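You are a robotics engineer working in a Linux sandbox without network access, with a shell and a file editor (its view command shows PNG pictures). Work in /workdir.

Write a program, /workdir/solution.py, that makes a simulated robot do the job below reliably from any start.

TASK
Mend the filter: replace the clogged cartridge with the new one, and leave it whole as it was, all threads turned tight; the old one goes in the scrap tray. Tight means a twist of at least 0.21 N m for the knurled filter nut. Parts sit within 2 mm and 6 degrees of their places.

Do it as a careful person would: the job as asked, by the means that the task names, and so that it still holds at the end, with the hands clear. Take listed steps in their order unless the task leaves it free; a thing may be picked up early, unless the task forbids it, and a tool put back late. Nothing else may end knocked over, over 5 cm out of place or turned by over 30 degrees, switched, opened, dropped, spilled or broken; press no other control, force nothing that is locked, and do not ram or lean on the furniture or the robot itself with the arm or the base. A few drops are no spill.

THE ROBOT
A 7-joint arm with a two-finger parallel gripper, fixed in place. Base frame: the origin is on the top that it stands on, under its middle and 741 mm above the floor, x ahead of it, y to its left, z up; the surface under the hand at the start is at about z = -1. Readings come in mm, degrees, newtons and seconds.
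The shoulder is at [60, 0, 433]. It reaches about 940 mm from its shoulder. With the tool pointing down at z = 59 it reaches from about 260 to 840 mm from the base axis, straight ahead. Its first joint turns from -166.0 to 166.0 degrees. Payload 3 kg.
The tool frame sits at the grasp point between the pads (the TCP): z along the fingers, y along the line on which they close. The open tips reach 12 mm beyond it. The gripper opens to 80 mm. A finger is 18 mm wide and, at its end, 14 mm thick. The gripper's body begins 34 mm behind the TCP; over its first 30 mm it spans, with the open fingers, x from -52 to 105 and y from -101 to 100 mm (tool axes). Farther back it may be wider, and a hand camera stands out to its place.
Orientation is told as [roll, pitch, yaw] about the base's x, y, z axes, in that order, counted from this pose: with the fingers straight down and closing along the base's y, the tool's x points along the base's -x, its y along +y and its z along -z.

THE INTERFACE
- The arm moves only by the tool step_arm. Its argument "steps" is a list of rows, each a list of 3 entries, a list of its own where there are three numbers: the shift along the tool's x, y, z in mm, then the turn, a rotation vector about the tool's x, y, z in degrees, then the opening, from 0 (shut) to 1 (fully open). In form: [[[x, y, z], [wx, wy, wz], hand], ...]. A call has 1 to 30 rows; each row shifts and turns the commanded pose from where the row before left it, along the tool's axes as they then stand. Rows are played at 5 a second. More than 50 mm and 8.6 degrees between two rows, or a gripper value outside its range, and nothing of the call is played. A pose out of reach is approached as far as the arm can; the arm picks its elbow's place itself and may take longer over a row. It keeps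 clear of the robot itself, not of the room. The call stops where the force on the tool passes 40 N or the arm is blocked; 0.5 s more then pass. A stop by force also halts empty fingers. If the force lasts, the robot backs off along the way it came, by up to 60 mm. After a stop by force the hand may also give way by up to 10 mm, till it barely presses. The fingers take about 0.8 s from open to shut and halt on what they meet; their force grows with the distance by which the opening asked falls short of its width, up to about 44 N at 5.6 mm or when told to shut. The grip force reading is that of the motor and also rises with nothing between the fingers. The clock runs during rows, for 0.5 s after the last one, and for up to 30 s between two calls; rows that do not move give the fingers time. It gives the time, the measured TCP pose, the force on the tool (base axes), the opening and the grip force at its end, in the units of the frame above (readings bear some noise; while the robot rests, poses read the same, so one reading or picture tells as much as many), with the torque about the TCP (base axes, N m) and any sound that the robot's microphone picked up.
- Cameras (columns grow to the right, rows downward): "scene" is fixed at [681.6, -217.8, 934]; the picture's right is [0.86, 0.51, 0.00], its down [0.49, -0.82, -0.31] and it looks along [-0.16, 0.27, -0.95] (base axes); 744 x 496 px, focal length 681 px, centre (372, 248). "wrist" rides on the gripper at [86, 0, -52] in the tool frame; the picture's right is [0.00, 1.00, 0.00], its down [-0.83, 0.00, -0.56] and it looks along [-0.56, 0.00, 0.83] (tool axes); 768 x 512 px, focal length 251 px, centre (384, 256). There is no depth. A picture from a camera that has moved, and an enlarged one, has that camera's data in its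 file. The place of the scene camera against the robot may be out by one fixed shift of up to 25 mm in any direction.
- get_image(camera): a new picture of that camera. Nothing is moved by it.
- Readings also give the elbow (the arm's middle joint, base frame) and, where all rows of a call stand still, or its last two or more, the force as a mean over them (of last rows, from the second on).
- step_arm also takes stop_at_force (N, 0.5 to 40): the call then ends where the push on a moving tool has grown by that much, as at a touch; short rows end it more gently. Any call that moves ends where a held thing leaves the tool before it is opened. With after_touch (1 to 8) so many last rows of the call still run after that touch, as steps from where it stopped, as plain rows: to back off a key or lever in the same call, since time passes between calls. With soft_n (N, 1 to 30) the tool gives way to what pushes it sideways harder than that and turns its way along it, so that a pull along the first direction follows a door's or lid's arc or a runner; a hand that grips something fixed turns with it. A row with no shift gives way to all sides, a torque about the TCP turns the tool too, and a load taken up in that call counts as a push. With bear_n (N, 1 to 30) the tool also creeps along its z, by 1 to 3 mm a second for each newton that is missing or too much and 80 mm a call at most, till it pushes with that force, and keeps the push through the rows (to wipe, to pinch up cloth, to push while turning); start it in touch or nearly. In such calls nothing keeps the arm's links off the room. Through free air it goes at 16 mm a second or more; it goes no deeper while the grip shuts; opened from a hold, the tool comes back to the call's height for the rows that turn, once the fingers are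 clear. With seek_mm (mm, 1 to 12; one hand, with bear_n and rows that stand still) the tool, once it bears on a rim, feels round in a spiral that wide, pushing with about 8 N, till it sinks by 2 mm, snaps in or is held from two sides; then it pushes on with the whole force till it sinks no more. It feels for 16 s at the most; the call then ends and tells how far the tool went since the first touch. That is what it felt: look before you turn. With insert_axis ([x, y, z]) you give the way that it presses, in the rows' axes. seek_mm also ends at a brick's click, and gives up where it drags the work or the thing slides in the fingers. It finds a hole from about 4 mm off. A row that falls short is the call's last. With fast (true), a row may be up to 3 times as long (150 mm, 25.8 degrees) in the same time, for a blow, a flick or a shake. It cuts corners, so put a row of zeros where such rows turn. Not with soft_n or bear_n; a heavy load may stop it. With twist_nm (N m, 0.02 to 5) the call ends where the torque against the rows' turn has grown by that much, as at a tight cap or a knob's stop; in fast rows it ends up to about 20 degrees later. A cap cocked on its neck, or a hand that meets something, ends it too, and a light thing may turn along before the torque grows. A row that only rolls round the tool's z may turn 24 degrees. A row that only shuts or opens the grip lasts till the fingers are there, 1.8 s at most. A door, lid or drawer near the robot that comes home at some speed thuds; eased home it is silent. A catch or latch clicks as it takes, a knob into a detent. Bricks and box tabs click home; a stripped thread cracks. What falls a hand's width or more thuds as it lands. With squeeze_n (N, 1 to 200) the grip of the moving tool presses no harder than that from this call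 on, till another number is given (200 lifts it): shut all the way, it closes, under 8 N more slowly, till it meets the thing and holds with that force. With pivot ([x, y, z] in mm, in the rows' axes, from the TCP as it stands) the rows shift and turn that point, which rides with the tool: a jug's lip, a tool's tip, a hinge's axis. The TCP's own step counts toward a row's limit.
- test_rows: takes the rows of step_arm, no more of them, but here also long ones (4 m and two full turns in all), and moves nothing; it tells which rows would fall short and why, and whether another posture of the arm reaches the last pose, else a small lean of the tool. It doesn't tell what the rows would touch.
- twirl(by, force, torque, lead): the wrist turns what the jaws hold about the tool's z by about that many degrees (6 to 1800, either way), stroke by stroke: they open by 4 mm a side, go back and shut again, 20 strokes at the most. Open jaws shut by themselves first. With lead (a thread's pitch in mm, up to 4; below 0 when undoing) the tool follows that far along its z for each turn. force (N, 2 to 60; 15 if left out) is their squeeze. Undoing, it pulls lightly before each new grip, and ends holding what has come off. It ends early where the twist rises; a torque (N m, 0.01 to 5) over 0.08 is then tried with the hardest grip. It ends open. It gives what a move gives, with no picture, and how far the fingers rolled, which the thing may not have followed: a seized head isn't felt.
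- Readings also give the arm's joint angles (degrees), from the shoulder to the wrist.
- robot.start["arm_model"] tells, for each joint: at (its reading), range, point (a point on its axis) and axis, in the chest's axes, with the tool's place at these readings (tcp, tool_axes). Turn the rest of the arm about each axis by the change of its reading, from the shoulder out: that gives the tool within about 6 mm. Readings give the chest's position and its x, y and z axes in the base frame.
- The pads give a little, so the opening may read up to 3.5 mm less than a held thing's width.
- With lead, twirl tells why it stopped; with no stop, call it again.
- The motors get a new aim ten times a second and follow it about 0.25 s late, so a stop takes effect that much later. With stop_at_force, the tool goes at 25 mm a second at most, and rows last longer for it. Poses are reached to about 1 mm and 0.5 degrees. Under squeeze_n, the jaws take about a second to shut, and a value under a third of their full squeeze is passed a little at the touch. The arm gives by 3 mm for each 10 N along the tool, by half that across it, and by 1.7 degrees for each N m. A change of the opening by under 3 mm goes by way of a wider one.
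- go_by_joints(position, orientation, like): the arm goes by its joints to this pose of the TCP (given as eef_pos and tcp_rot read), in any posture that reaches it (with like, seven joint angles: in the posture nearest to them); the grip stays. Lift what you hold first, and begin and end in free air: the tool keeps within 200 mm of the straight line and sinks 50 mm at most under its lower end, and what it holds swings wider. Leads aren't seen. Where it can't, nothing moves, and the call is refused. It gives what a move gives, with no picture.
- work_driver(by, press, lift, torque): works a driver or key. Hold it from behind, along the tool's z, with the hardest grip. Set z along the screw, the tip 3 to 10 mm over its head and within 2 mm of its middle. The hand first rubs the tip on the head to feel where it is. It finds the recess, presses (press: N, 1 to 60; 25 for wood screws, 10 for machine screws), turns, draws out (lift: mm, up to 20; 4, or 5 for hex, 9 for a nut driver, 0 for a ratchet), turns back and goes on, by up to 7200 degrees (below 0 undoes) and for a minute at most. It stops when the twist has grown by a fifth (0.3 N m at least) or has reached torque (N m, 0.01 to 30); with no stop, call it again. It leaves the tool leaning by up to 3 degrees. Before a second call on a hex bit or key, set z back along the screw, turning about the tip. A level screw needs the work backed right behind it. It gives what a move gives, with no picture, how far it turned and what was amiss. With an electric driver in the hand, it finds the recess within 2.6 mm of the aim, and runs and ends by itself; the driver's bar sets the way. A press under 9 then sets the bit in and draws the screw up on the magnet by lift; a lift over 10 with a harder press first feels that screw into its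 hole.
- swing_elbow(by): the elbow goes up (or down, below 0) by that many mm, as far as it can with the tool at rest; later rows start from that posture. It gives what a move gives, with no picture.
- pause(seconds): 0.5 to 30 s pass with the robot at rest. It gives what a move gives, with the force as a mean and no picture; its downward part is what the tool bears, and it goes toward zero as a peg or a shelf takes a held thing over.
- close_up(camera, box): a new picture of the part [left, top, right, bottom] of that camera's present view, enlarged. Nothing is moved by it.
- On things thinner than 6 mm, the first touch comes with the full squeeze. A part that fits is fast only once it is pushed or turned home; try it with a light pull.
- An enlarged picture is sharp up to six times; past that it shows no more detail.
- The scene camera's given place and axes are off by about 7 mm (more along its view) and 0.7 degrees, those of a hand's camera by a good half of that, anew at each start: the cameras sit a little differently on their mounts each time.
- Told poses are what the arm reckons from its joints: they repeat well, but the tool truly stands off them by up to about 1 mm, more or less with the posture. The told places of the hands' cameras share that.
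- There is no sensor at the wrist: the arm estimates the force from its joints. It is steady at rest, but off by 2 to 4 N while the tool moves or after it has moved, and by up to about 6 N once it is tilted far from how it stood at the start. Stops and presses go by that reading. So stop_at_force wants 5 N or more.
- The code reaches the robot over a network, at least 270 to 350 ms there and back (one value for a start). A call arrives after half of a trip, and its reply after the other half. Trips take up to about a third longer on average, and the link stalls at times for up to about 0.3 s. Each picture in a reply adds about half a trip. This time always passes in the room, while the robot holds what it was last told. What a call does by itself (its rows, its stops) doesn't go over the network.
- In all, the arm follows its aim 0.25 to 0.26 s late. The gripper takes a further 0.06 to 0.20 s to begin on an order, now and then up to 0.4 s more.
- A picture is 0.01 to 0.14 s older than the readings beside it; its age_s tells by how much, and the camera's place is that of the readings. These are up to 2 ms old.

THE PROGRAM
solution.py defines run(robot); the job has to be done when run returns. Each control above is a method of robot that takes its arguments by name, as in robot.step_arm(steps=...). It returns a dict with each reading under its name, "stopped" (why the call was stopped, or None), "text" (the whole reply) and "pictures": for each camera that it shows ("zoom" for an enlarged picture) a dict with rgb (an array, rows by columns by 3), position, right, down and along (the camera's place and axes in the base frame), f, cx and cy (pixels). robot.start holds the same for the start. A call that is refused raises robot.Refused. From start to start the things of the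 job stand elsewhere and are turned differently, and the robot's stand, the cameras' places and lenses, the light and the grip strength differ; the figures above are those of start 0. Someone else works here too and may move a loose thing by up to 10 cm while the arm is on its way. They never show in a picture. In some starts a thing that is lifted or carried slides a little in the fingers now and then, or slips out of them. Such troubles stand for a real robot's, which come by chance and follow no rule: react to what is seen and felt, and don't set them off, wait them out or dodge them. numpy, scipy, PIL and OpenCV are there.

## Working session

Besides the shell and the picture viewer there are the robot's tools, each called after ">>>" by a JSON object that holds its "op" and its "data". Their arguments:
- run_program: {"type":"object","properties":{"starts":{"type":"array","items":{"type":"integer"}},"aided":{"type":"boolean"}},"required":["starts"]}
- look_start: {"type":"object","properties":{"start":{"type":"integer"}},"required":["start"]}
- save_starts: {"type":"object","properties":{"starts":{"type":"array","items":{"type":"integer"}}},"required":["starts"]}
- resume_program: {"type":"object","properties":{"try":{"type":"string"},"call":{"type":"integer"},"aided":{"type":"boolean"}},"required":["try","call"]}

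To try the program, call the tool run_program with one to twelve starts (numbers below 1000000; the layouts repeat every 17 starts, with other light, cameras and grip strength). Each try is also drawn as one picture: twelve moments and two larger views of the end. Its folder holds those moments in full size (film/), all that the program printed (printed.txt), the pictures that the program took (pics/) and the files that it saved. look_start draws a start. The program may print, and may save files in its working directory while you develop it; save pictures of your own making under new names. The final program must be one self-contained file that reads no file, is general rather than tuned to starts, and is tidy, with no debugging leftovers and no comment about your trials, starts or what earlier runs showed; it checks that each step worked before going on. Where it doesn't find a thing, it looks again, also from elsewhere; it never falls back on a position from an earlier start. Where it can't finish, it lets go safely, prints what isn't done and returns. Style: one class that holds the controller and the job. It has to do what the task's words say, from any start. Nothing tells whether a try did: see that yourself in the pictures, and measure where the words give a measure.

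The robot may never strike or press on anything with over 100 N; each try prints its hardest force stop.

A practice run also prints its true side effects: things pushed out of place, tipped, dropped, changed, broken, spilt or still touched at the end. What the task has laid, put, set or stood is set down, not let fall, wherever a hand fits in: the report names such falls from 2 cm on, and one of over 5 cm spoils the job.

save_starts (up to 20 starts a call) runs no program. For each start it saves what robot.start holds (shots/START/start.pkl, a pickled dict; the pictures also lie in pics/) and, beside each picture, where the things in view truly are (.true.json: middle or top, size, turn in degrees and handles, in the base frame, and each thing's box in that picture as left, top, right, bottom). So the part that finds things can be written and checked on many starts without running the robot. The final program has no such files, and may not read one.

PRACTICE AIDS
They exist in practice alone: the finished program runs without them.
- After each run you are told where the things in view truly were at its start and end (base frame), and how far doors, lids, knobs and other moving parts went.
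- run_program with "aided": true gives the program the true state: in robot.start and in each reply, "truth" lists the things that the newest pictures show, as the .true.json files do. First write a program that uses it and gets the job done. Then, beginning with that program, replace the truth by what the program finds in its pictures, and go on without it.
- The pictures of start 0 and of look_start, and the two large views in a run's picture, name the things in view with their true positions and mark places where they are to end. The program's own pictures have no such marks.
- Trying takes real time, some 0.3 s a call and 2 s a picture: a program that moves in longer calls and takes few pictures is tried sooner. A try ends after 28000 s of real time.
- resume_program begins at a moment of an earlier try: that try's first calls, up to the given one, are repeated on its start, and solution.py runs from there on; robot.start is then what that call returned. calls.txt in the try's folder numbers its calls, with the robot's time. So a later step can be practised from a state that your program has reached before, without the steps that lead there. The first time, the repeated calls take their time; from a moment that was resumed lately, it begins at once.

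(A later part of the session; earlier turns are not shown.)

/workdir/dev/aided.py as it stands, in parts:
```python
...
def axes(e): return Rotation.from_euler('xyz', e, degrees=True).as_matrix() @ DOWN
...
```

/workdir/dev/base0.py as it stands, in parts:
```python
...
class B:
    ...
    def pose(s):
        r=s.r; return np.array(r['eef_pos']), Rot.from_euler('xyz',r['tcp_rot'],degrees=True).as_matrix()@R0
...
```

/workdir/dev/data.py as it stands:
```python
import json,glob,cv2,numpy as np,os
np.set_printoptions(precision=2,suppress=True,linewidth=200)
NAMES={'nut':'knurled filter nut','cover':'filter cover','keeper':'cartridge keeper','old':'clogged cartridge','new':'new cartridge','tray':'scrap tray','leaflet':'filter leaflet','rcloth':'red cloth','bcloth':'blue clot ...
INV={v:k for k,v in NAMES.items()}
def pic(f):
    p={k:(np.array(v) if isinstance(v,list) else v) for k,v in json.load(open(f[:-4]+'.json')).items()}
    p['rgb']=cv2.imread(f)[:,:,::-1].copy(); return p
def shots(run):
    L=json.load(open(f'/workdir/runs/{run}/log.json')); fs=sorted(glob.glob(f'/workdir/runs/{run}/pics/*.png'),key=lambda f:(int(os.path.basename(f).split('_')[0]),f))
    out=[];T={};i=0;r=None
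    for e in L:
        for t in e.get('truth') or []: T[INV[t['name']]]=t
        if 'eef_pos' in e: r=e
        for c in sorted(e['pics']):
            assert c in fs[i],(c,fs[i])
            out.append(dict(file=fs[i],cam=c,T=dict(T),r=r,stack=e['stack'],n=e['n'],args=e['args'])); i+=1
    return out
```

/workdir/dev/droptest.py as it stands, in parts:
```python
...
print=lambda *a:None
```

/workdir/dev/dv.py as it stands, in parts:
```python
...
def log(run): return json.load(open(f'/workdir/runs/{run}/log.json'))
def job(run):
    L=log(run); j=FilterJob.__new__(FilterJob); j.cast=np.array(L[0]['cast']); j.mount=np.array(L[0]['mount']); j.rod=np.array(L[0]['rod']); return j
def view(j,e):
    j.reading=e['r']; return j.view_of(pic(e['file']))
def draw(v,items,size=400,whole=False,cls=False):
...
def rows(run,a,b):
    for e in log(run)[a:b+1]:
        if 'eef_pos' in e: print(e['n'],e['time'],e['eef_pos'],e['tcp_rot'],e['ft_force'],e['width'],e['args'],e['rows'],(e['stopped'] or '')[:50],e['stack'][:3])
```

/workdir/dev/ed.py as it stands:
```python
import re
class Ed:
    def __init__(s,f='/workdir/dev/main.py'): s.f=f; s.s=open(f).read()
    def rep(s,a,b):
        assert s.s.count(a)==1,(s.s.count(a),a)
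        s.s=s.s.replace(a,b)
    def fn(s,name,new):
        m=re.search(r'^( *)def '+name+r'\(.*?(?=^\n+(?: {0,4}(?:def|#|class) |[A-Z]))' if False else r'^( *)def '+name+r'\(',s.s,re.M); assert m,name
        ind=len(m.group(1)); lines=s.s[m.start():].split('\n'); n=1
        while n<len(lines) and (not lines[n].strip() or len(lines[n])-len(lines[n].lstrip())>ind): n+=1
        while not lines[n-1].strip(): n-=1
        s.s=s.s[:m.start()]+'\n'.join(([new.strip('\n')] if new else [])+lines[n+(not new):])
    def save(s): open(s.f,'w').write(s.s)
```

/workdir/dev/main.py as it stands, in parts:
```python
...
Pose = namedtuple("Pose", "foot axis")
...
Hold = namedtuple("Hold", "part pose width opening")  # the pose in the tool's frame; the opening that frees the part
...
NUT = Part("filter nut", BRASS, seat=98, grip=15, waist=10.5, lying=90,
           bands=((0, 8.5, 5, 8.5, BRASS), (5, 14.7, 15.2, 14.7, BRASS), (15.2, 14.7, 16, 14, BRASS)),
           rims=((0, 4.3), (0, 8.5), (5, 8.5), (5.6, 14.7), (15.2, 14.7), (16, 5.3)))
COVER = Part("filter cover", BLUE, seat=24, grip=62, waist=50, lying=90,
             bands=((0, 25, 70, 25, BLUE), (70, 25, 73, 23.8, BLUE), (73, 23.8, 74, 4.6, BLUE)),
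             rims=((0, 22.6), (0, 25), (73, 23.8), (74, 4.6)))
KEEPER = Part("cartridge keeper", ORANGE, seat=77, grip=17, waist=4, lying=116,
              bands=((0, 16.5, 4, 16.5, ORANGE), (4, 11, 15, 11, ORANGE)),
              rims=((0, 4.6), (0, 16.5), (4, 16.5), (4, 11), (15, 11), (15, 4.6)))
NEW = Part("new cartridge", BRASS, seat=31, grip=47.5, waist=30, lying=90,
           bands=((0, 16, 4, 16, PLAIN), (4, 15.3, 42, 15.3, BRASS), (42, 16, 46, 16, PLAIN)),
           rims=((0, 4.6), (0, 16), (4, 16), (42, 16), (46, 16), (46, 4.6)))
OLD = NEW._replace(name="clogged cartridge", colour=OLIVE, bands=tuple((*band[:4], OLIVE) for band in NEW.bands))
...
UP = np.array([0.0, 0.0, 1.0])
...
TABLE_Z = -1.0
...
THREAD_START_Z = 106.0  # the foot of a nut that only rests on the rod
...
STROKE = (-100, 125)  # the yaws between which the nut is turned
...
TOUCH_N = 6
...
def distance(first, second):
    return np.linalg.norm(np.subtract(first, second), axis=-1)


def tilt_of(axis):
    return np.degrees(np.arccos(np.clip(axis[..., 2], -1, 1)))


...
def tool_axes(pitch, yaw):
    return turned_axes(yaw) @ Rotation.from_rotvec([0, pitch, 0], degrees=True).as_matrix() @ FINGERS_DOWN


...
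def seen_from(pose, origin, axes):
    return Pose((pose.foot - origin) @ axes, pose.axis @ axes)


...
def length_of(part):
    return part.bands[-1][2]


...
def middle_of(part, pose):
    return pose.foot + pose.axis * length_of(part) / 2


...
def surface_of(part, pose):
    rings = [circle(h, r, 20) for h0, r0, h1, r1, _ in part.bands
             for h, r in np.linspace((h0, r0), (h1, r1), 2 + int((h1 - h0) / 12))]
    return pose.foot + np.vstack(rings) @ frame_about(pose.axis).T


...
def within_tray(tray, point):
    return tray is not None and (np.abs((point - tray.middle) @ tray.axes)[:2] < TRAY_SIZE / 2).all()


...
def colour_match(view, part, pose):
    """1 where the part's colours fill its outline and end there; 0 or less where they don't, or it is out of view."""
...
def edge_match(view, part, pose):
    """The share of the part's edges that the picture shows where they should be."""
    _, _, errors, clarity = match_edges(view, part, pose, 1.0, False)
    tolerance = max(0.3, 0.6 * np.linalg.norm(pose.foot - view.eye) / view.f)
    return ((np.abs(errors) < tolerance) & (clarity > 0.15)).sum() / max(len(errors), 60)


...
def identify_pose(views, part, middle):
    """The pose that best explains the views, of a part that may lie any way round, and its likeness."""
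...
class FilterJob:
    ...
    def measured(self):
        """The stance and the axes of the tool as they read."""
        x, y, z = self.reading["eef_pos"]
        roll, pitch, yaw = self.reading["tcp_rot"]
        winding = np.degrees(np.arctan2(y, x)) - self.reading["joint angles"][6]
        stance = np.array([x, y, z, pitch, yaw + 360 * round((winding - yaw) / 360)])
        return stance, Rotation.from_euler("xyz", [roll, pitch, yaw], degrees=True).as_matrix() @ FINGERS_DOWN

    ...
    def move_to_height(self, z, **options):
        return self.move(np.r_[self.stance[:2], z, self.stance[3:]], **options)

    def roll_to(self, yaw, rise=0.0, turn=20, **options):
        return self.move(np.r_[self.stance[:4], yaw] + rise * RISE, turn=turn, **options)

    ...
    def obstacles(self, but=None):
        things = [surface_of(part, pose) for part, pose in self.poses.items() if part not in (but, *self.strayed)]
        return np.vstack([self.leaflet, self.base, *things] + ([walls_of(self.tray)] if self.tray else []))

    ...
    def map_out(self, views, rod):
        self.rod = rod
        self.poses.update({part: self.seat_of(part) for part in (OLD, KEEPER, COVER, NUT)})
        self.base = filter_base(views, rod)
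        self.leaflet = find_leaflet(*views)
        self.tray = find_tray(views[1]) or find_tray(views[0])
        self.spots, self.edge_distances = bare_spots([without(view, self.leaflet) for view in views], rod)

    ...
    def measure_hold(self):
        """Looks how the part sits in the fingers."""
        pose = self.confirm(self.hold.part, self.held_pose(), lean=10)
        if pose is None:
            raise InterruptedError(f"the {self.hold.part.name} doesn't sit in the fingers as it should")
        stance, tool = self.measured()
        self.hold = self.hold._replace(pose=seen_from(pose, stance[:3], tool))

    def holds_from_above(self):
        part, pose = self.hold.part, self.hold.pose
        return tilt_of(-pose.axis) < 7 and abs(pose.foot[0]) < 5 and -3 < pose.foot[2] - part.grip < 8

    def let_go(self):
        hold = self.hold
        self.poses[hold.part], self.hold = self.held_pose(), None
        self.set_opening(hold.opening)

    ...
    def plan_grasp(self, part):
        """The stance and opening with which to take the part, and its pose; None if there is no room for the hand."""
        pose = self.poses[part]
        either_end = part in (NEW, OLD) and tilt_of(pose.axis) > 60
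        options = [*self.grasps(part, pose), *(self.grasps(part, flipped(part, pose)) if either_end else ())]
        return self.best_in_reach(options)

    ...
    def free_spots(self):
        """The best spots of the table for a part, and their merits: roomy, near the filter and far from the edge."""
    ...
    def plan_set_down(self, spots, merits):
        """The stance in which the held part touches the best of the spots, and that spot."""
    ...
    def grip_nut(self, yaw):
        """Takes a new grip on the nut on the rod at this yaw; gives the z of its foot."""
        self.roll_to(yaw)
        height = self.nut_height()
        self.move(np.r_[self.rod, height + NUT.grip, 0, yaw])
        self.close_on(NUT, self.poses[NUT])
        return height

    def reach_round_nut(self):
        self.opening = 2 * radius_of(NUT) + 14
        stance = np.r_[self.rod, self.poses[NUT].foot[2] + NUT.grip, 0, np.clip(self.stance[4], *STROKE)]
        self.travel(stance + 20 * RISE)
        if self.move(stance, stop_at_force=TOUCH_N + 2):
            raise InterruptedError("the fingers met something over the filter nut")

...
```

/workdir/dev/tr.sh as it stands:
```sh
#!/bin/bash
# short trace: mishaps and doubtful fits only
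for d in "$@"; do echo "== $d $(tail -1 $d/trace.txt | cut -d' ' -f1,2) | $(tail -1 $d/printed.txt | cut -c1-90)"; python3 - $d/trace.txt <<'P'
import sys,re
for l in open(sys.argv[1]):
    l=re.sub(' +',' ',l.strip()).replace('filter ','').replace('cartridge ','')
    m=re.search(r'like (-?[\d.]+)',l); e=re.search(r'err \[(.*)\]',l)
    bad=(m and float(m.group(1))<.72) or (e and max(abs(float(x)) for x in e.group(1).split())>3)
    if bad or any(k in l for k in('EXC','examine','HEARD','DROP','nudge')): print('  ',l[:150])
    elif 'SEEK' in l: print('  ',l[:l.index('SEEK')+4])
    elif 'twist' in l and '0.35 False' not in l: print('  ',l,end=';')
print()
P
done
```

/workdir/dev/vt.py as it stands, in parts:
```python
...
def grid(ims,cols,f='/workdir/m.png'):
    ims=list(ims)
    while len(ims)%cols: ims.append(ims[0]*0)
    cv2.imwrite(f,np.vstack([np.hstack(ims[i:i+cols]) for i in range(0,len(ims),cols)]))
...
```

```bash
cd /workdir/dev && python3 - <<'E'
from dv import *
import glob,os
for d in sorted(glob.glob('/workdir/runs/01[2-4]_*')):
    run=d.split('/')[-1]
    if not os.path.exists(d+'/log.json'): continue
    L=log(run); print('==',run, np.round(L[0]['rod'],1))
    for e in L:
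        if 'unscrew_nut' in e['stack'] and ('stop_at_force' in e['args'] or e.get('stopped')) and 'reach_round_nut' not in e['stack']:
            p=L[e['n']-1]; q=L[e['n']-2]
            if 'eef_pos' not in q: q=p
            print(e['n'],q['eef_pos'],p['eef_pos'],p['ft_force'],'->',e['eef_pos'],e['ft_force'],(e['stopped'] or '')[11:17],(e['stopped'] or '')[40:80])
E
```

```text
== 013_start1 [660.4  37.8]
85 [659.6, 37.2, 118.4] [658.8, 40.1, 119.2] [-5.2, 8.2, 3.0] -> [658.8, 40.1, 119.2] [2.3, 1.4, 0.6] row 3: changed by as much as was asked; the com
93 [659.9, 38.3, 120.0] [659.5, 38.9, 121.0] [-1.2, 1.5, 2.9] -> [659.5, 38.9, 121.0] [0.6, 0.4, 0.7] row 4: changed by as much as was asked; the com
101 [659.6, 37.8, 120.4] [659.6, 39.2, 120.7] [0.7, 3.5, -0.3] -> [660.4, 37.8, 130.2] [1.4, -0.8, -0.1]  
== 013_start2 [609.6 -61.1]
87 [610.4, -61.1, 119.4] [610.2, -62.0, 120.1] [2.7, -2.7, 0.7] -> [610.2, -62.0, 120.1] [0.2, -2.9, -0.6] row 3: changed by as much as was asked; the com
95 [610.5, -61.0, 119.9] [610.4, -62.1, 120.3] [1.7, -4.0, 0.2] -> [610.3, -62.1, 120.3] [3.2, -2.2, -2.8] row 3: changed by as much as was asked; the com
103 [610.5, -60.5, 121.4] [610.4, -61.8, 121.9] [3.6, -6.3, 0.9] -> [608.4, -60.4, 128.8] [1.1, -1.5, 0.4]  
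== 013_start4 [609.1  39.8]
85 [610.1, 40.4, 120.0] [610.1, 39.0, 120.4] [2.8, -2.0, 0.7] -> [610.1, 39.0, 120.4] [2.2, -0.6, -0.7] row 2: changed by as much as was asked; the com
93 [610.1, 39.9, 120.2] [609.9, 39.5, 120.6] [5.6, -1.5, 0.4] -> [609.9, 39.5, 120.6] [1.8, -2.1, -0.2] row 2: changed by as much as was asked; the com
101 [609.9, 39.6, 121.2] [609.5, 39.9, 121.4] [1.4, -2.1, 0.4] -> [609.1, 39.6, 125.7] [2.8, 1.3, 0.6] row 5: changed by as much as was asked; the com
108 [608.2, 40.4, 121.2] [610.2, 40.2, 121.6] [5.4, -0.1, -0.1] -> [610.2, 39.6, 122.0] [0.4, 2.0, 1.7] row 3: passed its limit at 40 N (the readings a
== 013_start5 [759.7  87.9]
91 [759.4, 87.7, 119.6] [759.0, 89.7, 120.5] [0.8, 4.7, 2.1] -> [759.0, 89.7, 120.5] [2.5, 3.1, 0.3] row 3: changed by as much as was asked; the com
99 [759.2, 86.9, 120.5] [758.9, 89.9, 120.9] [-2.7, 5.8, 1.2] -> [759.7, 87.1, 129.1] [2.3, -0.2, -0.2]  
== 013_start6 [659.   88.5]
87 [659.6, 87.8, 118.9] [659.3, 88.9, 119.3] [2.9, 0.1, 2.7] -> [659.3, 88.9, 119.3] [0.6, -0.4, 1.0] row 3: changed by as much as was asked; the com
95 [659.6, 87.9, 120.3] [659.6, 88.7, 121.3] [2.5, 1.8, 1.3] -> [659.6, 88.7, 121.3] [1.4, 0.9, 0.1] row 3: changed by as much as was asked; the com
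103 [659.7, 87.9, 121.2] [658.8, 88.8, 121.5] [3.7, 1.2, 1.9] -> [658.9, 88.7, 123.4] [3.0, 0.6, -1.2] row 4: changed by as much as was asked; the com
111 [659.2, 87.9, 122.0] [659.3, 88.7, 121.8] [-0.8, 2.2, 1.5] -> [658.6, 87.8, 130.3] [0.1, 1.2, 0.0]  
== 013_start7 [660.1 -10.2]
85 [660.0, -9.3, 118.8] [660.6, -12.3, 119.2] [1.7, -8.6, 0.2] -> [660.5, -12.3, 119.2] [-1.9, -2.8, 0.0] row 3: changed by as much as was asked; the com
93 [660.0, -10.6, 120.3] [660.0, -11.4, 121.0] [-3.6, -1.1, 3.7] -> [660.0, -11.5, 121.0] [-0.7, -0.8, -0.3] row 4: changed by as much as was asked; the com
101 [659.8, -9.9, 120.3] [660.2, -11.6, 121.0] [-0.1, -5.1, 0.3] -> [660.4, -10.0, 130.0] [-0.5, -1.4, -1.1]  
== 014_start10 [710.   89.5]
85 [710.5, 90.4, 118.2] [710.9, 87.7, 118.9] [0.8, -3.0, -1.4] -> [710.8, 87.8, 118.9] [-0.4, -1.9, -0.1] row 3: changed by as much as was asked; the com
93 [710.5, 90.4, 120.3] [711.1, 87.6, 121.0] [0.3, -3.7, 0.2] -> [711.1, 87.6, 121.0] [-0.9, -0.3, -1.7] row 3: changed by as much as was asked; the com
101 [710.1, 88.8, 120.2] [710.4, 88.7, 120.6] [-1.4, -1.7, -1.4] -> [710.4, 88.8, 129.4] [0.4, -0.9, -2.7]  
== 014_start12 [659.5  38.2]
90 [659.3, 37.1, 119.4] [658.8, 40.1, 120.4] [-2.3, 4.6, 3.7] -> [658.8, 40.1, 120.4] [0.3, 1.5, 0.5] row 3: changed by as much as was asked; the com
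98 [659.4, 37.0, 121.1] [658.9, 39.9, 121.5] [-1.0, 4.3, 3.2] -> [659.1, 38.7, 127.4] [0.6, -0.7, 4.6] row 5: changed by as much as was asked; the com
== 014_start8 [759.4 -11.3]
93 [759.9, -11.0, 120.6] [760.1, -12.5, 121.4] [5.0, -4.3, 3.1] -> [760.1, -12.5, 121.4] [3.1, -3.2, 0.6] row 3: changed by as much as was asked; the com
101 [760.0, -11.0, 120.1] [760.2, -12.1, 120.7] [4.1, -5.4, -0.3] -> [759.5, -11.7, 122.6] [1.2, -0.6, -1.6] row 4: changed by as much as was asked; the com
109 [759.6, -11.1, 121.7] [759.8, -11.8, 121.9] [3.9, -2.8, 0.6] -> [759.3, -10.3, 130.2] [-0.5, 0.0, -0.5]  
```

```bash
cd /workdir/dev && python3 - <<'E'
from ed import Ed
e=Ed()
e.fn('unscrew_nut','''
    def lifts_off(self):
        """Pulls lightly on the held nut for as long as it rises; tells whether it has come clear of the rod."""
        start = self.reading["eef_pos"][2]
        reached = -np.inf
        while self.reading["eef_pos"][2] > reached + 1:
            reached = self.reading["eef_pos"][2]
            if not self.move_to_height(start + 11, step=2, stop_at_force=TOUCH_N + 2):
                return True
        return reached > start + 7

    def unscrew_nut(self):
        """Undoes the nut stroke by stroke, till a light pull lifts it off."""
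        self.reach_round_nut()
        for _ in range(20):
            height = self.grip_nut(STROKE[0])
            self.roll_to(STROKE[1])
            if height > THREAD_START_Z - 2 and self.lifts_off():
                self.measure_hold()
                return
            self.let_go()
        raise RuntimeError("the filter nut doesn't come off")
''')
e.rep("        self.put_in_tray = False\n","")
e.rep("THREAD_PITCH = 1.25\n","")
e.save()
E
./tr.sh ../runs/014_start12 | head -20; python3 - <<'E'
import sys; sys.path.insert(0,'/workdir/dev')
from dv import *
for run in ('014_start12','014_start8','014_start10'):
    S=[s for s in shots(run) if 'examine' in s['stack']]
    print(run,[(s['n'],s['T']['nut']['tilt']) for s in S[::3]])
E
```

```text
== ../runs/014_start12 146 t275 | RuntimeError: the filter nut is nowhere to be seen
   31 t51 examine new like 0.83 mid [615.4 114.4 21.4] tilt 0.1 | err [-0.6 -0.6 -0.6] 0
   100 t180 HEARD thud [660.9 36.9 126.7 0.3 125.5] w 43.3
   102 t183 confirm nut like 0.10 NONE | true [677.0, -31.0, 7.0] 180
   102 t183 EXC the nut has left the rod at [ 659.6 36.5 119. 0.5 -100.6]
   114 t205 examine nut like 0.49 NONE | true [677.0, -31.0, 7.0] 180
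   123 t221 examine nut like 0.45 NONE | true [677.0, -31.0, 7.0] 180
   141 t265 examine nut like 0.53 NONE | true [677.0, -31.0, 7.0] 180
   146 t275 EXC the nut is nowhere to be seen at [402.1 155.1 319.4 -0.1 45.1]

014_start12 [(26, 0), (109, 180), (117, 180), (137, 180)]
014_start8 [(28, 0), (177, 180), (204, 180), (231, 180), (259, 180), (284, 180), (293, 180), (309, 180), (331, 180), (348, 180), (370, 180), (392, 180), (425, 180), (466, 180), (491, 180), (532, 180)]
014_start10 [(26, 0), (170, 180), (198, 0), (228, 0), (249, 0), (274, 0), (301, 0), (325, 0), (349, 0), (373, 0), (397, 0), (421, 0), (445, 0), (469, 0), (493, 0), (517, 0), (541, 0), (565, 0), (589, 0), (629, 0), (657, 0)]
```

```bash
cd /workdir/dev && cat > t9.py <<'E'
from dv import *
ims=[]
for run,k in (('014_start12',1),('014_start8',1),('014_start10',1)):
    j=job(run); S=[s for s in shots(run) if 'examine' in s['stack']][3*k:3*k+3]
    V=[view(j,s) for s in S]; c=np.array(S[-1]['T']['nut']['centre'])
    p,sc=identify_pose(V,NUT,c+[3,2,2]); print(run,c,middle_of(NUT,p),tilt_of(p.axis),sc,[(round(colour_match(v,NUT,p),2),round(edge_match(v,NUT,p),2)) for v in V])
    ims+=[draw(v,[(NUT,p)],320) for v in V]+[draw(V[1],[(NUT,p)],320,cls=True)]
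grid(ims,4)
E
python3 t9.py
```

```text
014_start12 [677. -31.   7.] [676.95 -31.83   5.88] 178.7513821124879 0.48963550933307065 [(np.float64(0.0), np.float64(0.03)), (np.float64(0.95), np.float64(0.43)), (np.float64(0.95), np.float64(0.58))]
014_start8 [662.  -7.   7.] [661.63  -7.07   6.3 ] 179.48804886420328 0.5609050929852891 [(np.float64(0.97), np.float64(0.71)), (np.float64(0.08), np.float64(0.12)), (np.float64(0.96), np.float64(0.53))]
014_start10 [534. 207.   7.] [533.62 207.39   6.28] 179.09649970207528 0.7475808041002306 [(np.float64(0.97), np.float64(0.6)), (np.float64(0.96), np.float64(0.54)), (np.float64(0.97), np.float64(0.46))]
```

View /workdir/m.png

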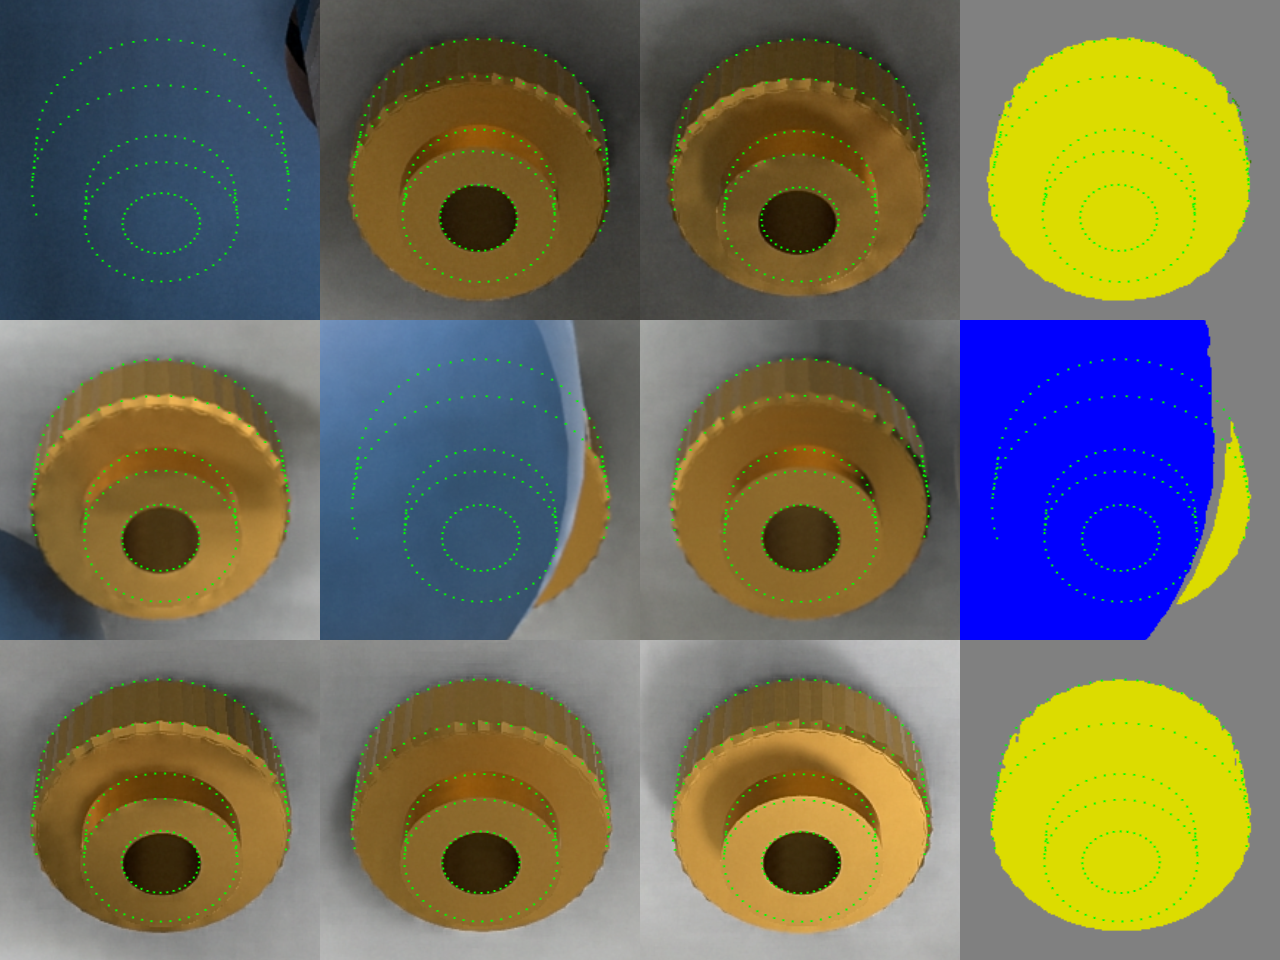

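```bash
cd /workdir/dev && cat t7.py; grep -n "test_rows" -A0 ../runs/014_start8/calls.txt | sed -n 1,30p | tr '\n' ' '; grep -E "^(17[0-9]|18[0-9]|19[0-9]) " ../runs/014_start8/trace.txt | cut -c1-170; echo; grep -E "^(2[6-9][0-9]|3[0-4][0-9]) " ../runs/014_start10/trace.txt | cut -c1-170
```

```text
from data import *
from main import *
import pickle,time
from vt import tool,grid
C=pickle.load(open('cal.pkl','rb'))
def mk(e,cast,m):
    p=pic(e['file']); rgb=p['rgb'].astype(np.float32)/cast
    v=remounted(View(rgb,classify(rgb),np.zeros(rgb.shape[:2],np.uint8),p['position'],np.column_stack([p['right'],p['down'],p['along']]),p['f'],np.array([p['cx'],p['cy']])-.5),m)
    P,R=tool(e['r']); w=e['r']['width']/2
    for s in (-1,1):
        for b in (((-10,w-.5,-10),(10,w+15,13)),((-11,w+3,-24),(11,w+21,-10)),((-11,w+3,-40),(11,w+28,-24)),((-35,0,-60),(35,102,-34))):
            fill_hull(v.hidden,project(v,P+corners_of(b)*[1,s,1]@R.T),1)
    return v
ims=[]
for s,(cast,x) in C.items():
    S=shots(f'009_start{s}'); t=time.time()
    V0=[mk(e,cast,np.zeros(6)) for e in S[1:4]]; V=[mk(e,cast,x[:6]) for e in S[1:4]]; T=S[10]['T']
    print(s,[None if r is None else r-x[6:] for r in (find_filter(*V0[:2]),find_filter(*V0[1:]))],end=' ')
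    for a in (V0[:2],V0[1:],V[1:]):
        L=find_leaflet(*a)
        if len(L) and 'leaflet' in T:
            q=(L-[*T['leaflet']['centre'][:2],0])@turned_axes(T['leaflet']['yaw']); d=q[:,1]-(-96.5+q[:,2]*.51); print(np.round([q[:,0].min(),q[:,0].max(),d.min(),d.max()]),end='')
        else: print(len(L),end=' ')
    tr=find_tray(V[2]); print(tr and tr.middle[:2]-T['tray']['centre'][:2],[np.round(p-T['new']['centre']) for p in sightings_of(NEW,*V[1:]) if distance(p,T['new']['centre'])<30],len(sightings_of(NEW,*V[1:])),round(time.time()-t,1))
    sp,ed=bare_spots([without(v,L) for v in V[1:]],x[6:]); v=V[2]; im=np.clip(v.rgb[:,:,::-1]*1.3,0,255).astype(np.uint8).copy(); im[v.hidden>0]//=2
    for P,c in ((L,None),(sp,ed),(walls_of(tr),None),(filter_base(V[1:],x[6:]),None)):
        for i,q in enumerate(project(v,P)): cv2.circle(im,tuple(q.astype(int)),0 if c is None else 1,(255,0,255) if c is None else (0,min(255,int(c[i])),255-min(255,int(c[i]))),-1)
    ims.append(cv2.resize(im,(600,400),interpolation=cv2.INTER_AREA))
grid(ims,3)
111:111 201.9 s test_rows -- 123:123 220.3 s test_rows -- 131:131 231.2 s test_rows -- 142:142 246.8 s test_rows -- 149:149 256.4 s test_rows -- 161:161 274.6 s test_rows -- 188:188 327.7 s test_rows -- 211:211 367.4 s test_rows -- 219:219 379.5 s test_rows -- 238:238 412.2 s test_rows -- 246:246 427.0 s test_rows -- 269:269 469.8 s test_rows -- 298:298 520.0 s test_rows -- 314:314 543.1 s test_rows -- 319:319 548.2 s test_rows -- 170 t0 DROP filter nut
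170 t293 HEARD thud [655.   89.3 108.3  50.   89.7] w 45.2
170 t293 > free_hand 
171 t294 > search filter nut
183 t315   examine filter nut like 0.59 mid [661.6  -7.1   6.3] tilt 179.5 | err [-0.4 -0.1 -0.7] 180
183 t315 > take filter nut
183 t315 EXC the filter nut lies where the hand can't take it at [660.8  -6.2  98.   -0.1 150.3]
183 t315 > free_hand 
187 t326   confirm cartridge keeper like 0.96 mid [668.8 149.4   6.1] tilt 0.0 | err [-0.2  0.4  0.1] 0
187 t326 > take cartridge keeper
192 t334   confirm cartridge keeper like 0.96 mid [668.9 149.3   6.3] tilt 0.0 | err [-0.1  0.3  0.3] 0
192 t334 > close_on cartridge keeper [669.1 149.4  16.1  -0.2  44.9] w 20.3
195 t337   confirm cartridge keeper like 0.95 mid [667.9 149.7  16.1] tilt 0.2 | err [-0.1 -0.3  0.1] 0
197 t0 DROP cartridge keeper
196 t341 > let_go 
197 t343 HEARD thud [727.4 100.5 190.7 -60.   90.1] w 48.1
197 t343 > free_hand 
198 t344 > search cartridge keeper

262 t460   confirm filter cover like 0.89 mid [643.  249.8  35.3] tilt 0.1 | err [-0.   0.8 -0.7] 0
262 t460 > close_on filter cover [643.1 250.2  60.9  -0.1   0. ] w 49.9
265 t464   confirm filter cover like 0.88 mid [642.9 250.8  44.9] tilt 0.1 | err [-0.1  0.8 -0.1] 0
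267 t0 DROP filter cover
266 t469 > let_go 
267 t471 HEARD thud [594.3 213.6 196.2 -60.2 -90.1] w 65.8
267 t471 > free_hand 
268 t472 > search filter cover
278 t491   examine filter cover like 0.89 mid [601.2 128.7  23.2] tilt 89.7 | err [ 0.2  0.7 -0.8] 90
278 t491 > take filter cover
284 t499   confirm filter cover like 0.81 mid [601.1 128.8  23.5] tilt 89.9 | err [ 0.1  0.8 -0.5] 90
284 t499 > close_on filter cover [601.1 142.   26.6  10.   90.1] w 48.3
287 t503   confirm filter cover like 0.84 mid [601.3 128.7  32.7] tilt 89.8 | err [ 0.3  0.7 -0.3] 90
287 t503 > set_down 
292 t512 > let_go  [605.5 207.8  26.4  10.4  29.9] w 66.2
294 t515 > search filter cover
305 t534   examine filter cover like 0.91 mid [591.4 203.7  23.3] tilt 90.0 | err [ 0.4  0.7 -0.7] 90
305 t534 > take filter cover
309 t542   confirm filter cover like 0.82 mid [591.4 203.8  23.3] tilt 89.9 | err [ 0.4  0.8 -0.7] 90
309 t542 > close_on filter cover [603.1 210.6  26.5  -0.1  29.8] w 48.5
312 t547   confirm filter cover like 0.81 mid [590.5 204.5  32.5] tilt 89.7 | err [ 0.5  0.5 -0.5] 90
312 t547 > set_down 
316 t553 > let_go  [606.1 220.   26.5   0.   30.3] w 66.5
318 t556 > search filter cover
329 t574   examine filter cover like 0.92 mid [594.5 213.1  23.4] tilt 90.0 | err [ 0.5  0.1 -0.6] 90
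329 t574 > take filter cover
333 t583   confirm filter cover like 0.83 mid [594.6 213.1  23.4] tilt 89.9 | err [ 0.6  0.1 -0.6] 90
333 t583 > close_on filter cover [605.4 220.   26.3   0.2  30.6] w 48.5
336 t587   confirm filter cover like 0.81 mid [594.2 213.6  33. ] tilt 89.7 | err [ 0.2  0.6 -0. ] 90
336 t587 > set_down 
340 t593 > let_go  [605.3 219.1  26.4   0.7  29.8] w 65.5
342 t596 > search filter cover
```

```bash
cd /workdir/dev && cat > bench.py <<'E'
from dv import *
import pickle,time,sys
class Fake:
    def test_rows(s,steps): return {}
def mkjob(run):
    j=job(run); S=shots(run); j.robot=Fake()
    first=next(i for i,s in enumerate(S) if s['cam']=='zoom')
    V=[view(j,s) for s in S[first-2:first]]
    m=j.mount; j.mount=np.zeros(6); v=view(j,S[first-1]); j.mount=m
    j.stance,j.axes=j.measured(); j.camera=v._replace(eye=(v.eye-j.stance[:3])@j.axes,axes=j.axes.T@v.axes)
    j.poses={}; j.strayed=set(); j.hold=None; j.opening=80; j.tray=None
    j.map_out(V,j.rod); j.T=S[first+8]['T']
    j.poses[NEW]=Pose(np.r_[j.T['new']['centre'][:2],-1.],UP)
    return j
def rest(part,xy,tilt,heading):
    a=np.array([np.sin(np.radians(tilt))*np.cos(np.radians(heading)),np.sin(np.radians(tilt))*np.sin(np.radians(heading)),np.cos(np.radians(tilt))])
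    p=Pose(np.r_[xy,0]-a*length_of(part)/2,a); return Pose(p.foot+(TABLE_Z-surface_of(part,p)[:,2].min())*UP,a)
def settle(part,p):
    t=tilt_of(p.axis); h=np.degrees(np.arctan2(p.axis[1],p.axis[0]))
    lo,hi={'filter nut':(50,105),'filter cover':(28,140),'cartridge keeper':(70,135)}.get(part.name,(33,147))
    t=0 if t<lo else 180 if t>hi else part.lying
    if t==180 and part in (NEW,OLD): t=0
    return rest(part,middle_of(part,p)[:2],t,h)
def episode(j,part,pose,verbose=False,dz=-0.6):
    keep=dict(j.poses); out=[]
    try:
        for n in range(8):
            if tilt_of(pose.axis)<1 and n: return out
            j.poses[part]=pose._replace(foot=pose.foot+dz*UP)
            g=j.plan_grasp(part)
            if g is None: return out+['NOGRASP']
            st,op,p=g; tl=tool_axes(*st[3:]); j.hold=Hold(part,seen_from(p._replace(foot=p.foot-dz*UP),st[:3],tl),op-10,op); del j.poses[part]
            if j.holds_from_above(): return out
            s2,spot=j.plan_set_down(*j.free_spots()); t2=tool_axes(*s2[3:])
            q=Pose(s2[:3]+t2@j.hold.pose.foot,t2@j.hold.pose.axis); j.hold=None
            out.append((int(tilt_of(p.axis)),int(st[3]),int(s2[3]),int(tilt_of(q.axis)))); pose=settle(part,q)
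            if verbose: print(st,op,s2)
        return out+['LOOP']
    finally: j.poses=keep; j.hold=None
def cases(j,rng,n):
    while n:
        part=[NUT,KEEPER,NEW,COVER][rng.integers(4)]; t=rng.choice([0,part.lying,180] if part is not NEW else [0,90,90])
        xy=j.rod+[rng.uniform(-220,90),rng.uniform(-170,220)]
        if np.hypot(*xy)>820: continue
        p=rest(part,xy,t,rng.uniform(-180,180))
        if cKDTree(j.obstacles(but=part)).query(surface_of(part,p))[0].min()<5 or distance(xy,j.rod)<40 or within_tray(j.tray,p.foot): continue
        if len(j.leaflet):
            low=j.leaflet[j.leaflet[:,2]<5]; q=low[distance(low[:,:2],xy).argmin()][:2]; r=low[distance(low[:,:2],j.rod).argmin()][:2]
            if (xy-q)@(j.rod-r)<0: continue
        n-=1; yield part,p
def one(run):
    j=mkjob(run); return [(run,part.name,int(round(tilt_of(p.axis))),middle_of(part,p)[:2].round(),round(cKDTree(j.obstacles(but=part)).query(surface_of(part,p))[0].min()),episode(j,part,p),p) for part,p in cases(j,np.random.default_rng(1),int(sys.argv[1]))]
if __name__=='__main__':
    from multiprocessing import Pool; from collections import Counter,defaultdict
    cv2.setNumThreads(1)
    R=sum(Pool().map(one,['013_start1','013_start2','013_start4','013_start5','013_start6','013_start7','014_start8','014_start10']),[])
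    C=defaultdict(Counter)
    for r in R: C[r[1:3]][r[5][-1] if r[5] and isinstance(r[5][-1],str) else len(r[5])]+=1
    for k in sorted(C): print(k,dict(C[k]))
    pickle.dump(R,open('bench.pkl','wb'))
E
nproc; time OMP_NUM_THREADS=1 python3 bench.py 25; python3 - <<'E'
import sys; sys.path.insert(0,'/workdir/dev')
import pickle,main
R=pickle.load(open('/workdir/dev/bench.pkl','rb'))
for r in [r for r in R if r[5] and isinstance(r[5][-1],str)][:24]: print(r[:5],r[5][:2],r[5][-2:])
E
```

```text
2
('cartridge keeper', 0) {0: 6, 1: 1}
('cartridge keeper', 116) {'NOGRASP': 5, 1: 9, 2: 11, 'LOOP': 2}
('cartridge keeper', 180) {2: 7, 'LOOP': 4, 3: 2, 'NOGRASP': 1}
('filter cover', 0) {0: 17, 1: 1}
('filter cover', 90) {2: 2, 1: 1}
('filter cover', 180) {'NOGRASP': 18}
('filter nut', 0) {0: 9, 1: 1}
('filter nut', 90) {1: 13, 2: 5, 'NOGRASP': 4, 4: 1, 'LOOP': 1}
('filter nut', 180) {2: 8, 3: 3, 4: 1}
('new cartridge', 0) {0: 26, 1: 6}
('new cartridge', 90) {2: 15, 1: 20}
('013_start1', 'cartridge keeper', 116, array([705.,  99.]), 9) ['NOGRASP'] ['NOGRASP']
('013_start1', 'filter cover', 180, array([516., -32.]), 11) ['NOGRASP'] ['NOGRASP']
('013_start1', 'filter nut', 90, array([701., 151.]), 18) ['NOGRASP'] ['NOGRASP']
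('013_start2', 'cartridge keeper', 116, array([ 684., -175.]), 40) [(116, 0, 0, 116), (116, 0, 0, 116)] [(116, 0, 0, 116), 'LOOP']
('013_start2', 'cartridge keeper', 116, array([654.,   0.]), 9) ['NOGRASP'] ['NOGRASP']
('013_start2', 'filter cover', 180, array([ 688., -172.]), 32) ['NOGRASP'] ['NOGRASP']
('013_start2', 'cartridge keeper', 180, array([521.,  -1.]), 21) [(180, 30, -34, 116), (116, -15, -15, 116)] [(116, 0, 0, 116), 'LOOP']
('013_start2', 'filter cover', 180, array([409.,  91.]), 36) ['NOGRASP'] ['NOGRASP']
('013_start2', 'filter cover', 180, array([ 465., -131.]), 11) ['NOGRASP'] ['NOGRASP']
('013_start2', 'filter nut', 90, array([650.,  52.]), 17) ['NOGRASP'] ['NOGRASP']
('013_start2', 'cartridge keeper', 116, array([ 625., -221.]), 14) [(116, 0, 0, 116), (116, 0, 0, 116)] [(116, 0, 0, 116), 'LOOP']
('013_start4', 'filter cover', 180, array([688., -72.]), 64) ['NOGRASP'] ['NOGRASP']
('013_start4', 'filter cover', 180, array([406.,  20.]), 6) ['NOGRASP'] ['NOGRASP']
('013_start5', 'filter cover', 180, array([724.,  19.]), 11) ['NOGRASP'] ['NOGRASP']
('013_start5', 'filter cover', 180, array([615.,  18.]), 11) ['NOGRASP'] ['NOGRASP']
('013_start5', 'filter cover', 180, array([560., -17.]), 46) ['NOGRASP'] ['NOGRASP']
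('013_start6', 'cartridge keeper', 116, array([703., 150.]), 7) ['NOGRASP'] ['NOGRASP']
('013_start6', 'cartridge keeper', 180, array([597., 118.]), 5) ['NOGRASP'] ['NOGRASP']
('013_start6', 'filter cover', 180, array([738., -23.]), 64) ['NOGRASP'] ['NOGRASP']
('013_start6', 'filter cover', 180, array([458., 240.]), 14) ['NOGRASP'] ['NOGRASP']
('013_start6', 'filter nut', 90, array([699., 202.]), 47) [(90, -10, 0, 90), (90, 0, 0, 90)] [(90, 0, 0, 90), 'LOOP']
('013_start7', 'cartridge keeper', 116, array([704.,  51.]), 9) ['NOGRASP'] ['NOGRASP']
('013_start7', 'cartridge keeper', 180, array([528., -96.]), 36) [(180, -10, 54, 116), (116, 0, 0, 116)] [(116, 0, 0, 116), 'LOOP']
('013_start7', 'filter cover', 180, array([ 739., -122.]), 48) ['NOGRASP'] ['NOGRASP']
real	2m18.144s
user	4m9.900s
sys	0m0.716s
```

```bash
cd /workdir/dev && python3 - <<'E'
from bench import *
S=[s for s in shots('014_start8') if s['n']<=183][-1]
for k,t in S['T'].items(): print(k,t['centre'],t.get('tilt'))
E
```

```text
new [520.0, -102.0, 22.0] 0
cover [643.0, -47.0, 36.0] 0
nut [662.0, -7.0, 7.0] 180
bcloth [391.0, 78.0, 15.0] None
rcloth [391.0, -98.0, 16.0] None
tray [700.0, -148.0, 10.0] 0
leaflet [854.0, 249.0, 131.0] 0
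keeper [669.0, 149.0, 6.0] 0
old [760.0, -11.0, 54.0] 0
```

```bash
cd /workdir/dev && python3 - <<'E'
from dv import *
rows('014_start8',309,321); print()
rows('014_start8',350,357)
E
grep -E "^(29[0-9]|3[0-9][0-9]) " ../runs/014_start8/trace.txt | sed 's/  */ /g' | cut -c1-130 | head -50
```

```text
310 539.2 [530.2, 58.5, 88.3] [-0.5, -0.7, 40.0] [-0.5, 0.5, 0.0] 48.1 {} 6  ['move', 'travel', 'views_from']
312 540.8 [530.1, 58.5, 88.4] [-0.5, -0.8, 40.0] [-1.6, 0.3, -0.8] 48.1 {} 2  ['move', 'travel', 'views_from']
315 544.5 [528.6, 58.1, 98.1] [-0.1, -1.0, 39.9] [-0.5, -0.8, 0.4] 48.1 {} 2  ['move', 'travel', 'take']
316 545.7 [526.8, 57.8, 110.1] [-0.3, -1.4, 40.0] [-0.4, -0.7, -1.1] 48.1 {} 1  ['move', 'travel', 'free_hand']
317 546.8 [525.2, 52.0, 80.0] [0.3, -0.2, 39.9] [-0.9, 0.1, -0.7] 48.1 {} 1  ['move', 'travel', 'views_from']
320 549.5 [523.4, 52.2, 101.6] [-0.4, -0.5, 39.9] [-0.2, 0.4, -2.2] 48.1 {} 2  ['move', 'travel', 'take']
321 552.2 [523.4, 44.0, 48.5] [-0.3, -35.2, 71.6] [-0.7, 1.1, 0.3] 48.1 {} 9  ['move', 'travel', 'take']

351 588.8 [529.9, 58.2, 89.0] [-0.5, -0.7, 40.3] [-0.7, -0.6, -1.4] 48.1 {} 2  ['move', 'travel', 'views_from']
354 592.3 [528.0, 57.7, 98.0] [0.0, -1.0, 40.2] [-1.1, 0.4, -1.2] 48.1 {} 2  ['move', 'travel', 'take']
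355 593.5 [526.9, 57.6, 109.6] [-0.4, -1.7, 40.3] [-0.4, -0.6, -2.1] 48.1 {} 1  ['move', 'travel', 'free_hand']
356 594.6 [526.1, 52.3, 78.1] [-0.1, 0.0, 40.3] [-0.9, -0.1, -1.7] 48.1 {} 1  ['move', 'travel', 'views_from']
290 t504 examine new cartridge like 0.27 NONE | true [526.0, 52.0, 15.0] 90
297 t518 examine new cartridge like 0.87 mid [525.5 52.7 14.8] tilt 89.9 | err [-0.5 0.7 -0.2] 90
297 t518 > take new cartridge
301 t527 confirm new cartridge like 0.50 NONE | true [526.0, 52.0, 15.0] 90
301 t527 EXC the new cartridge isn't where it was seen at [523.1 45.4 20.9 -34.9 71.6]
301 t527 > free_hand 
303 t530 > search new cartridge
313 t541 examine new cartridge like 0.85 mid [525. 52.2 15.8] tilt 89.1 | err [-1. 0.2 0.8] 90
313 t541 > take new cartridge
315 t544 EXC the arm fell short (out of reach) at [528.6 58.1 98.1 -1. 39.9]
315 t544 > free_hand 
318 t547 confirm new cartridge like 0.90 mid [525.1 52. 15.7] tilt 89.3 | err [-0.9 -0. 0.7] 90
318 t547 > take new cartridge
323 t554 confirm new cartridge like 0.50 NONE | true [526.0, 52.0, 15.0] 90
323 t554 EXC the new cartridge isn't where it was seen at [522.3 44. 20.7 -35.2 71.4]
323 t554 > free_hand 
325 t557 > search new cartridge
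335 t567 examine new cartridge like 0.88 mid [525.6 52.4 15.1] tilt 89.8 | err [-0.4 0.4 0.1] 90
335 t567 > take new cartridge
340 t575 confirm new cartridge like 0.50 NONE | true [526.0, 52.0, 15.0] 90
340 t575 EXC the new cartridge isn't where it was seen at [523.6 44.8 20.1 -34.8 71.5]
340 t575 > free_hand 
342 t578 > search new cartridge
352 t589 examine new cartridge like 0.87 mid [525.5 52.5 15.1] tilt 89.9 | err [-0.5 0.5 0.1] 90
352 t589 > take new cartridge
354 t592 EXC the arm fell short (out of reach) at [528. 57.7 98. -1. 40.2]
354 t592 > free_hand 
357 t595 confirm new cartridge like 0.86 mid [525.6 52.6 14.8] tilt 90.0 | err [-0.4 0.6 -0.2] 90
357 t595 > take new cartridge
362 t602 confirm new cartridge like 0.50 NONE | true [526.0, 52.0, 15.0] 90
362 t602 EXC the new cartridge isn't where it was seen at [523.3 45.2 20.2 -35.1 71.7]
362 t602 > free_hand 
364 t605 > search new cartridge
374 t615 examine new cartridge like 0.90 mid [525.2 52.3 15.6] tilt 89.5 | err [-0.8 0.3 0.6] 90
374 t615 > take new cartridge
376 t619 EXC the arm fell short (out of reach) at [528.2 58.2 99.3 -1.2 40.4]
376 t619 > free_hand 
379 t621 confirm new cartridge like 0.87 mid [525.5 52.3 14.9] tilt 89.8 | err [-0.5 0.3 -0.1] 90
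379 t621 > take new cartridge
384 t629 confirm new cartridge like 0.50 NONE | true [526.0, 52.0, 15.0] 90
384 t629 EXC the new cartridge isn't where it was seen at [522.3 43.6 20.7 -34.8 71.5]
384 t629 > free_hand 
386 t632 > search new cartridge
396 t646 examine new cartridge like 0.85 mid [525.8 52.8 14.6] tilt 89.9 | err [-0.2 0.8 -0.4] 90
396 t646 > take new cartridge
```

```bash
cd /workdir/dev && python3 - <<'E'
from dv import *
import pickle
L=log('014_start8')
for e in L[0:1]+L[180:325]:
    if 'joint angles' in e and (e['n']>292 or e['n']%12==0): print(e['n'],e['eef_pos'],e['tcp_rot'],e['joint angles'],e['elbow'])
s=pickle.load(open('/workdir/shots/0/start.pkl','rb'))
m=s['arm_model']; print(m)
E
grep -E "^(310|312|315|316) " ../runs/014_start8/calls.txt
```

```text
0 [461.9, 107.5, 345.1] [0.0, 0.0, -0.1] [12.4, -15.6, 2.7, 149.6, 1.0, 46.0, 14.4] [54.0, 3.0, 760.0]
216 [723.1, 139.2, 15.7] [0.1, 0.0, 65.4] [-11.1, 67.7, 26.3, 83.7, -41.0, 38.5, -31.6] [380.9, -26.1, 484.9]
228 [512.4, 149.7, 279.3] [-0.1, 0.2, -0.1] [-17.5, 2.6, 35.6, 141.2, -2.5, 36.9, 20.2] [151.9, 21.1, 746.0]
240 [642.2, 94.9, 48.9] [0.0, -35.3, -29.9] [50.2, 61.3, -29.1, 120.1, 31.2, -14.1, 37.0] [290.1, 214.1, 522.0]
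252 [593.2, 100.4, 51.1] [0.2, 55.6, 0.0] [7.3, 73.1, 1.0, 60.8, 5.9, 101.4, 6.3] [384.0, 42.9, 446.1]
264 [584.6, 99.6, 74.8] [-0.2, -0.1, 150.2] [-24.5, 45.6, 29.7, 121.6, -52.2, 26.2, -103.9] [328.0, -77.0, 603.0]
276 [656.4, 76.4, 151.1] [0.2, -59.7, 89.4] [-69.1, 89.4, 67.7, 108.3, -28.8, 44.9, -90.4] [243.9, -267.9, 405.0]
288 [661.2, -9.0, 109.7] [0.2, 0.1, 40.0] [-34.4, 47.5, 32.8, 110.3, -43.3, 35.5, -13.2] [315.8, -121.1, 596.3]
294 [523.0, 53.9, 112.0] [0.0, 0.1, 39.9] [-37.6, 35.4, 35.7, 136.2, -56.3, 24.0, 6.8] [278.1, -107.1, 651.7]
296 [523.6, 53.3, 112.1] [0.0, 0.1, -70.1] [-16.4, 29.1, 17.2, 139.0, -32.3, 15.4, 100.3] [280.1, -38.9, 670.9]
299 [523.1, 45.5, 48.6] [0.2, -35.0, 71.8] [-38.9, 61.8, 23.7, 107.5, -142.0, -22.8, 45.6] [324.9, -172.1, 516.0]
300 [523.1, 45.4, 20.9] [0.2, -34.9, 71.6] [-38.7, 66.2, 23.1, 104.7, -141.5, -21.8, 43.4] [330.1, -175.0, 490.9]
302 [522.7, 45.5, 32.3] [0.1, -34.9, 71.6] [-38.8, 64.3, 23.2, 106.1, -141.1, -22.0, 43.6] [327.9, -174.1, 502.3]
303 [522.5, 45.5, 110.4] [0.1, -34.8, 71.6] [-37.5, 51.2, 22.7, 113.7, -138.0, -26.2, 46.7] [313.1, -153.9, 572.0]
304 [420.2, -5.3, 244.6] [0.0, -7.7, 14.4] [53.3, 18.8, -66.2, 139.4, -139.1, -32.2, 119.9] [200.0, 61.9, 722.2]
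306 [419.4, -2.2, 244.2] [-0.1, -7.5, 14.1] [55.1, 19.4, -67.7, 139.7, -138.2, -32.4, 119.9] [200.1, 67.0, 720.9]
308 [423.6, 0.6, 236.5] [0.0, -7.6, 10.9] [54.9, 21.8, -67.4, 139.8, -134.1, -32.4, 119.8] [207.0, 75.9, 715.1]
310 [530.2, 58.5, 88.3] [-0.5, -0.7, 40.0] [22.4, 49.9, -22.9, 103.3, -146.7, -32.7, 118.5] [341.0, 81.0, 578.1]
312 [530.1, 58.5, 88.4] [-0.5, -0.8, 40.0] [22.4, 49.8, -22.9, 103.4, -146.6, -32.7, 118.4] [341.1, 81.0, 578.8]
315 [528.6, 58.1, 98.1] [-0.1, -1.0, 39.9] [22.3, 48.4, -23.2, 104.3, -146.6, -33.3, 118.0] [338.0, 78.9, 586.0]
316 [526.8, 57.8, 110.1] [-0.3, -1.4, 40.0] [22.9, 46.4, -23.8, 106.0, -146.7, -33.2, 117.7] [331.8, 78.9, 595.9]
317 [525.2, 52.0, 80.0] [0.3, -0.2, 39.9] [21.4, 50.9, -23.0, 103.6, -145.1, -32.8, 116.1] [344.9, 77.0, 572.9]
320 [523.4, 52.2, 101.6] [-0.4, -0.5, 39.9] [21.8, 47.4, -22.6, 105.4, -148.8, -32.8, 119.3] [335.9, 76.0, 591.2]
321 [523.4, 44.0, 48.5] [-0.3, -35.2, 71.6] [-39.5, 61.7, 23.5, 108.4, -139.2, -22.3, 42.4] [322.9, -174.1, 516.1]
322 [522.3, 44.0, 20.7] [-0.3, -35.2, 71.4] [-39.5, 66.1, 22.9, 105.7, -138.8, -21.2, 40.1] [327.0, -178.0, 491.0]
324 [522.1, 43.7, 32.1] [0.3, -34.9, 71.0] [-38.6, 64.0, 22.3, 106.9, -138.2, -22.0, 41.1] [328.1, -173.8, 502.9]
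{'at': [0.59, -12.29, -0.24, 149.06, -0.12, 42.97, 0.47], 'range': [[-164.0, 164.0], [-99.0, 99.0], [-164.0, 164.0], [6.0, 174.0], [-164.0, 164.0], [-33.0, 179.0], [-209.0, 119.0]], 'point': [[60.0, 0.0, 0.0], [60.0, 0.0, 0.0], [-7.3, -0.7, 308.8], [73.3, -0.2, 326.4], [396.5, 2.0, 103.1], [396.5, 2.0, 103.1], [484.9, 2.6, -3.5]], 'axis': [[0.0, 0.0, 1.0], [-0.0104, 0.9999, 0.0], [-0.2129, -0.0022, 0.9771], [-0.0062, 1.0, 0.0009], [0.6849, 0.0049, -0.7286], [-0.0077, 1.0, -0.0005], [0.0045, -0.0004, -1.0]], 'slides': [False, False, False, False, False, False, False], 'tcp': [485.4, 2.6, -103.5], 'tool_axes': [[-1.0, 0.0005, -0.0045], [0.0005, 1.0, -0.0004], [0.0045, -0.0004, -1.0]]}
310 539.2 s step_arm
312 540.8 s step_arm
315 544.5 s step_arm
316 545.7 s step_arm
```

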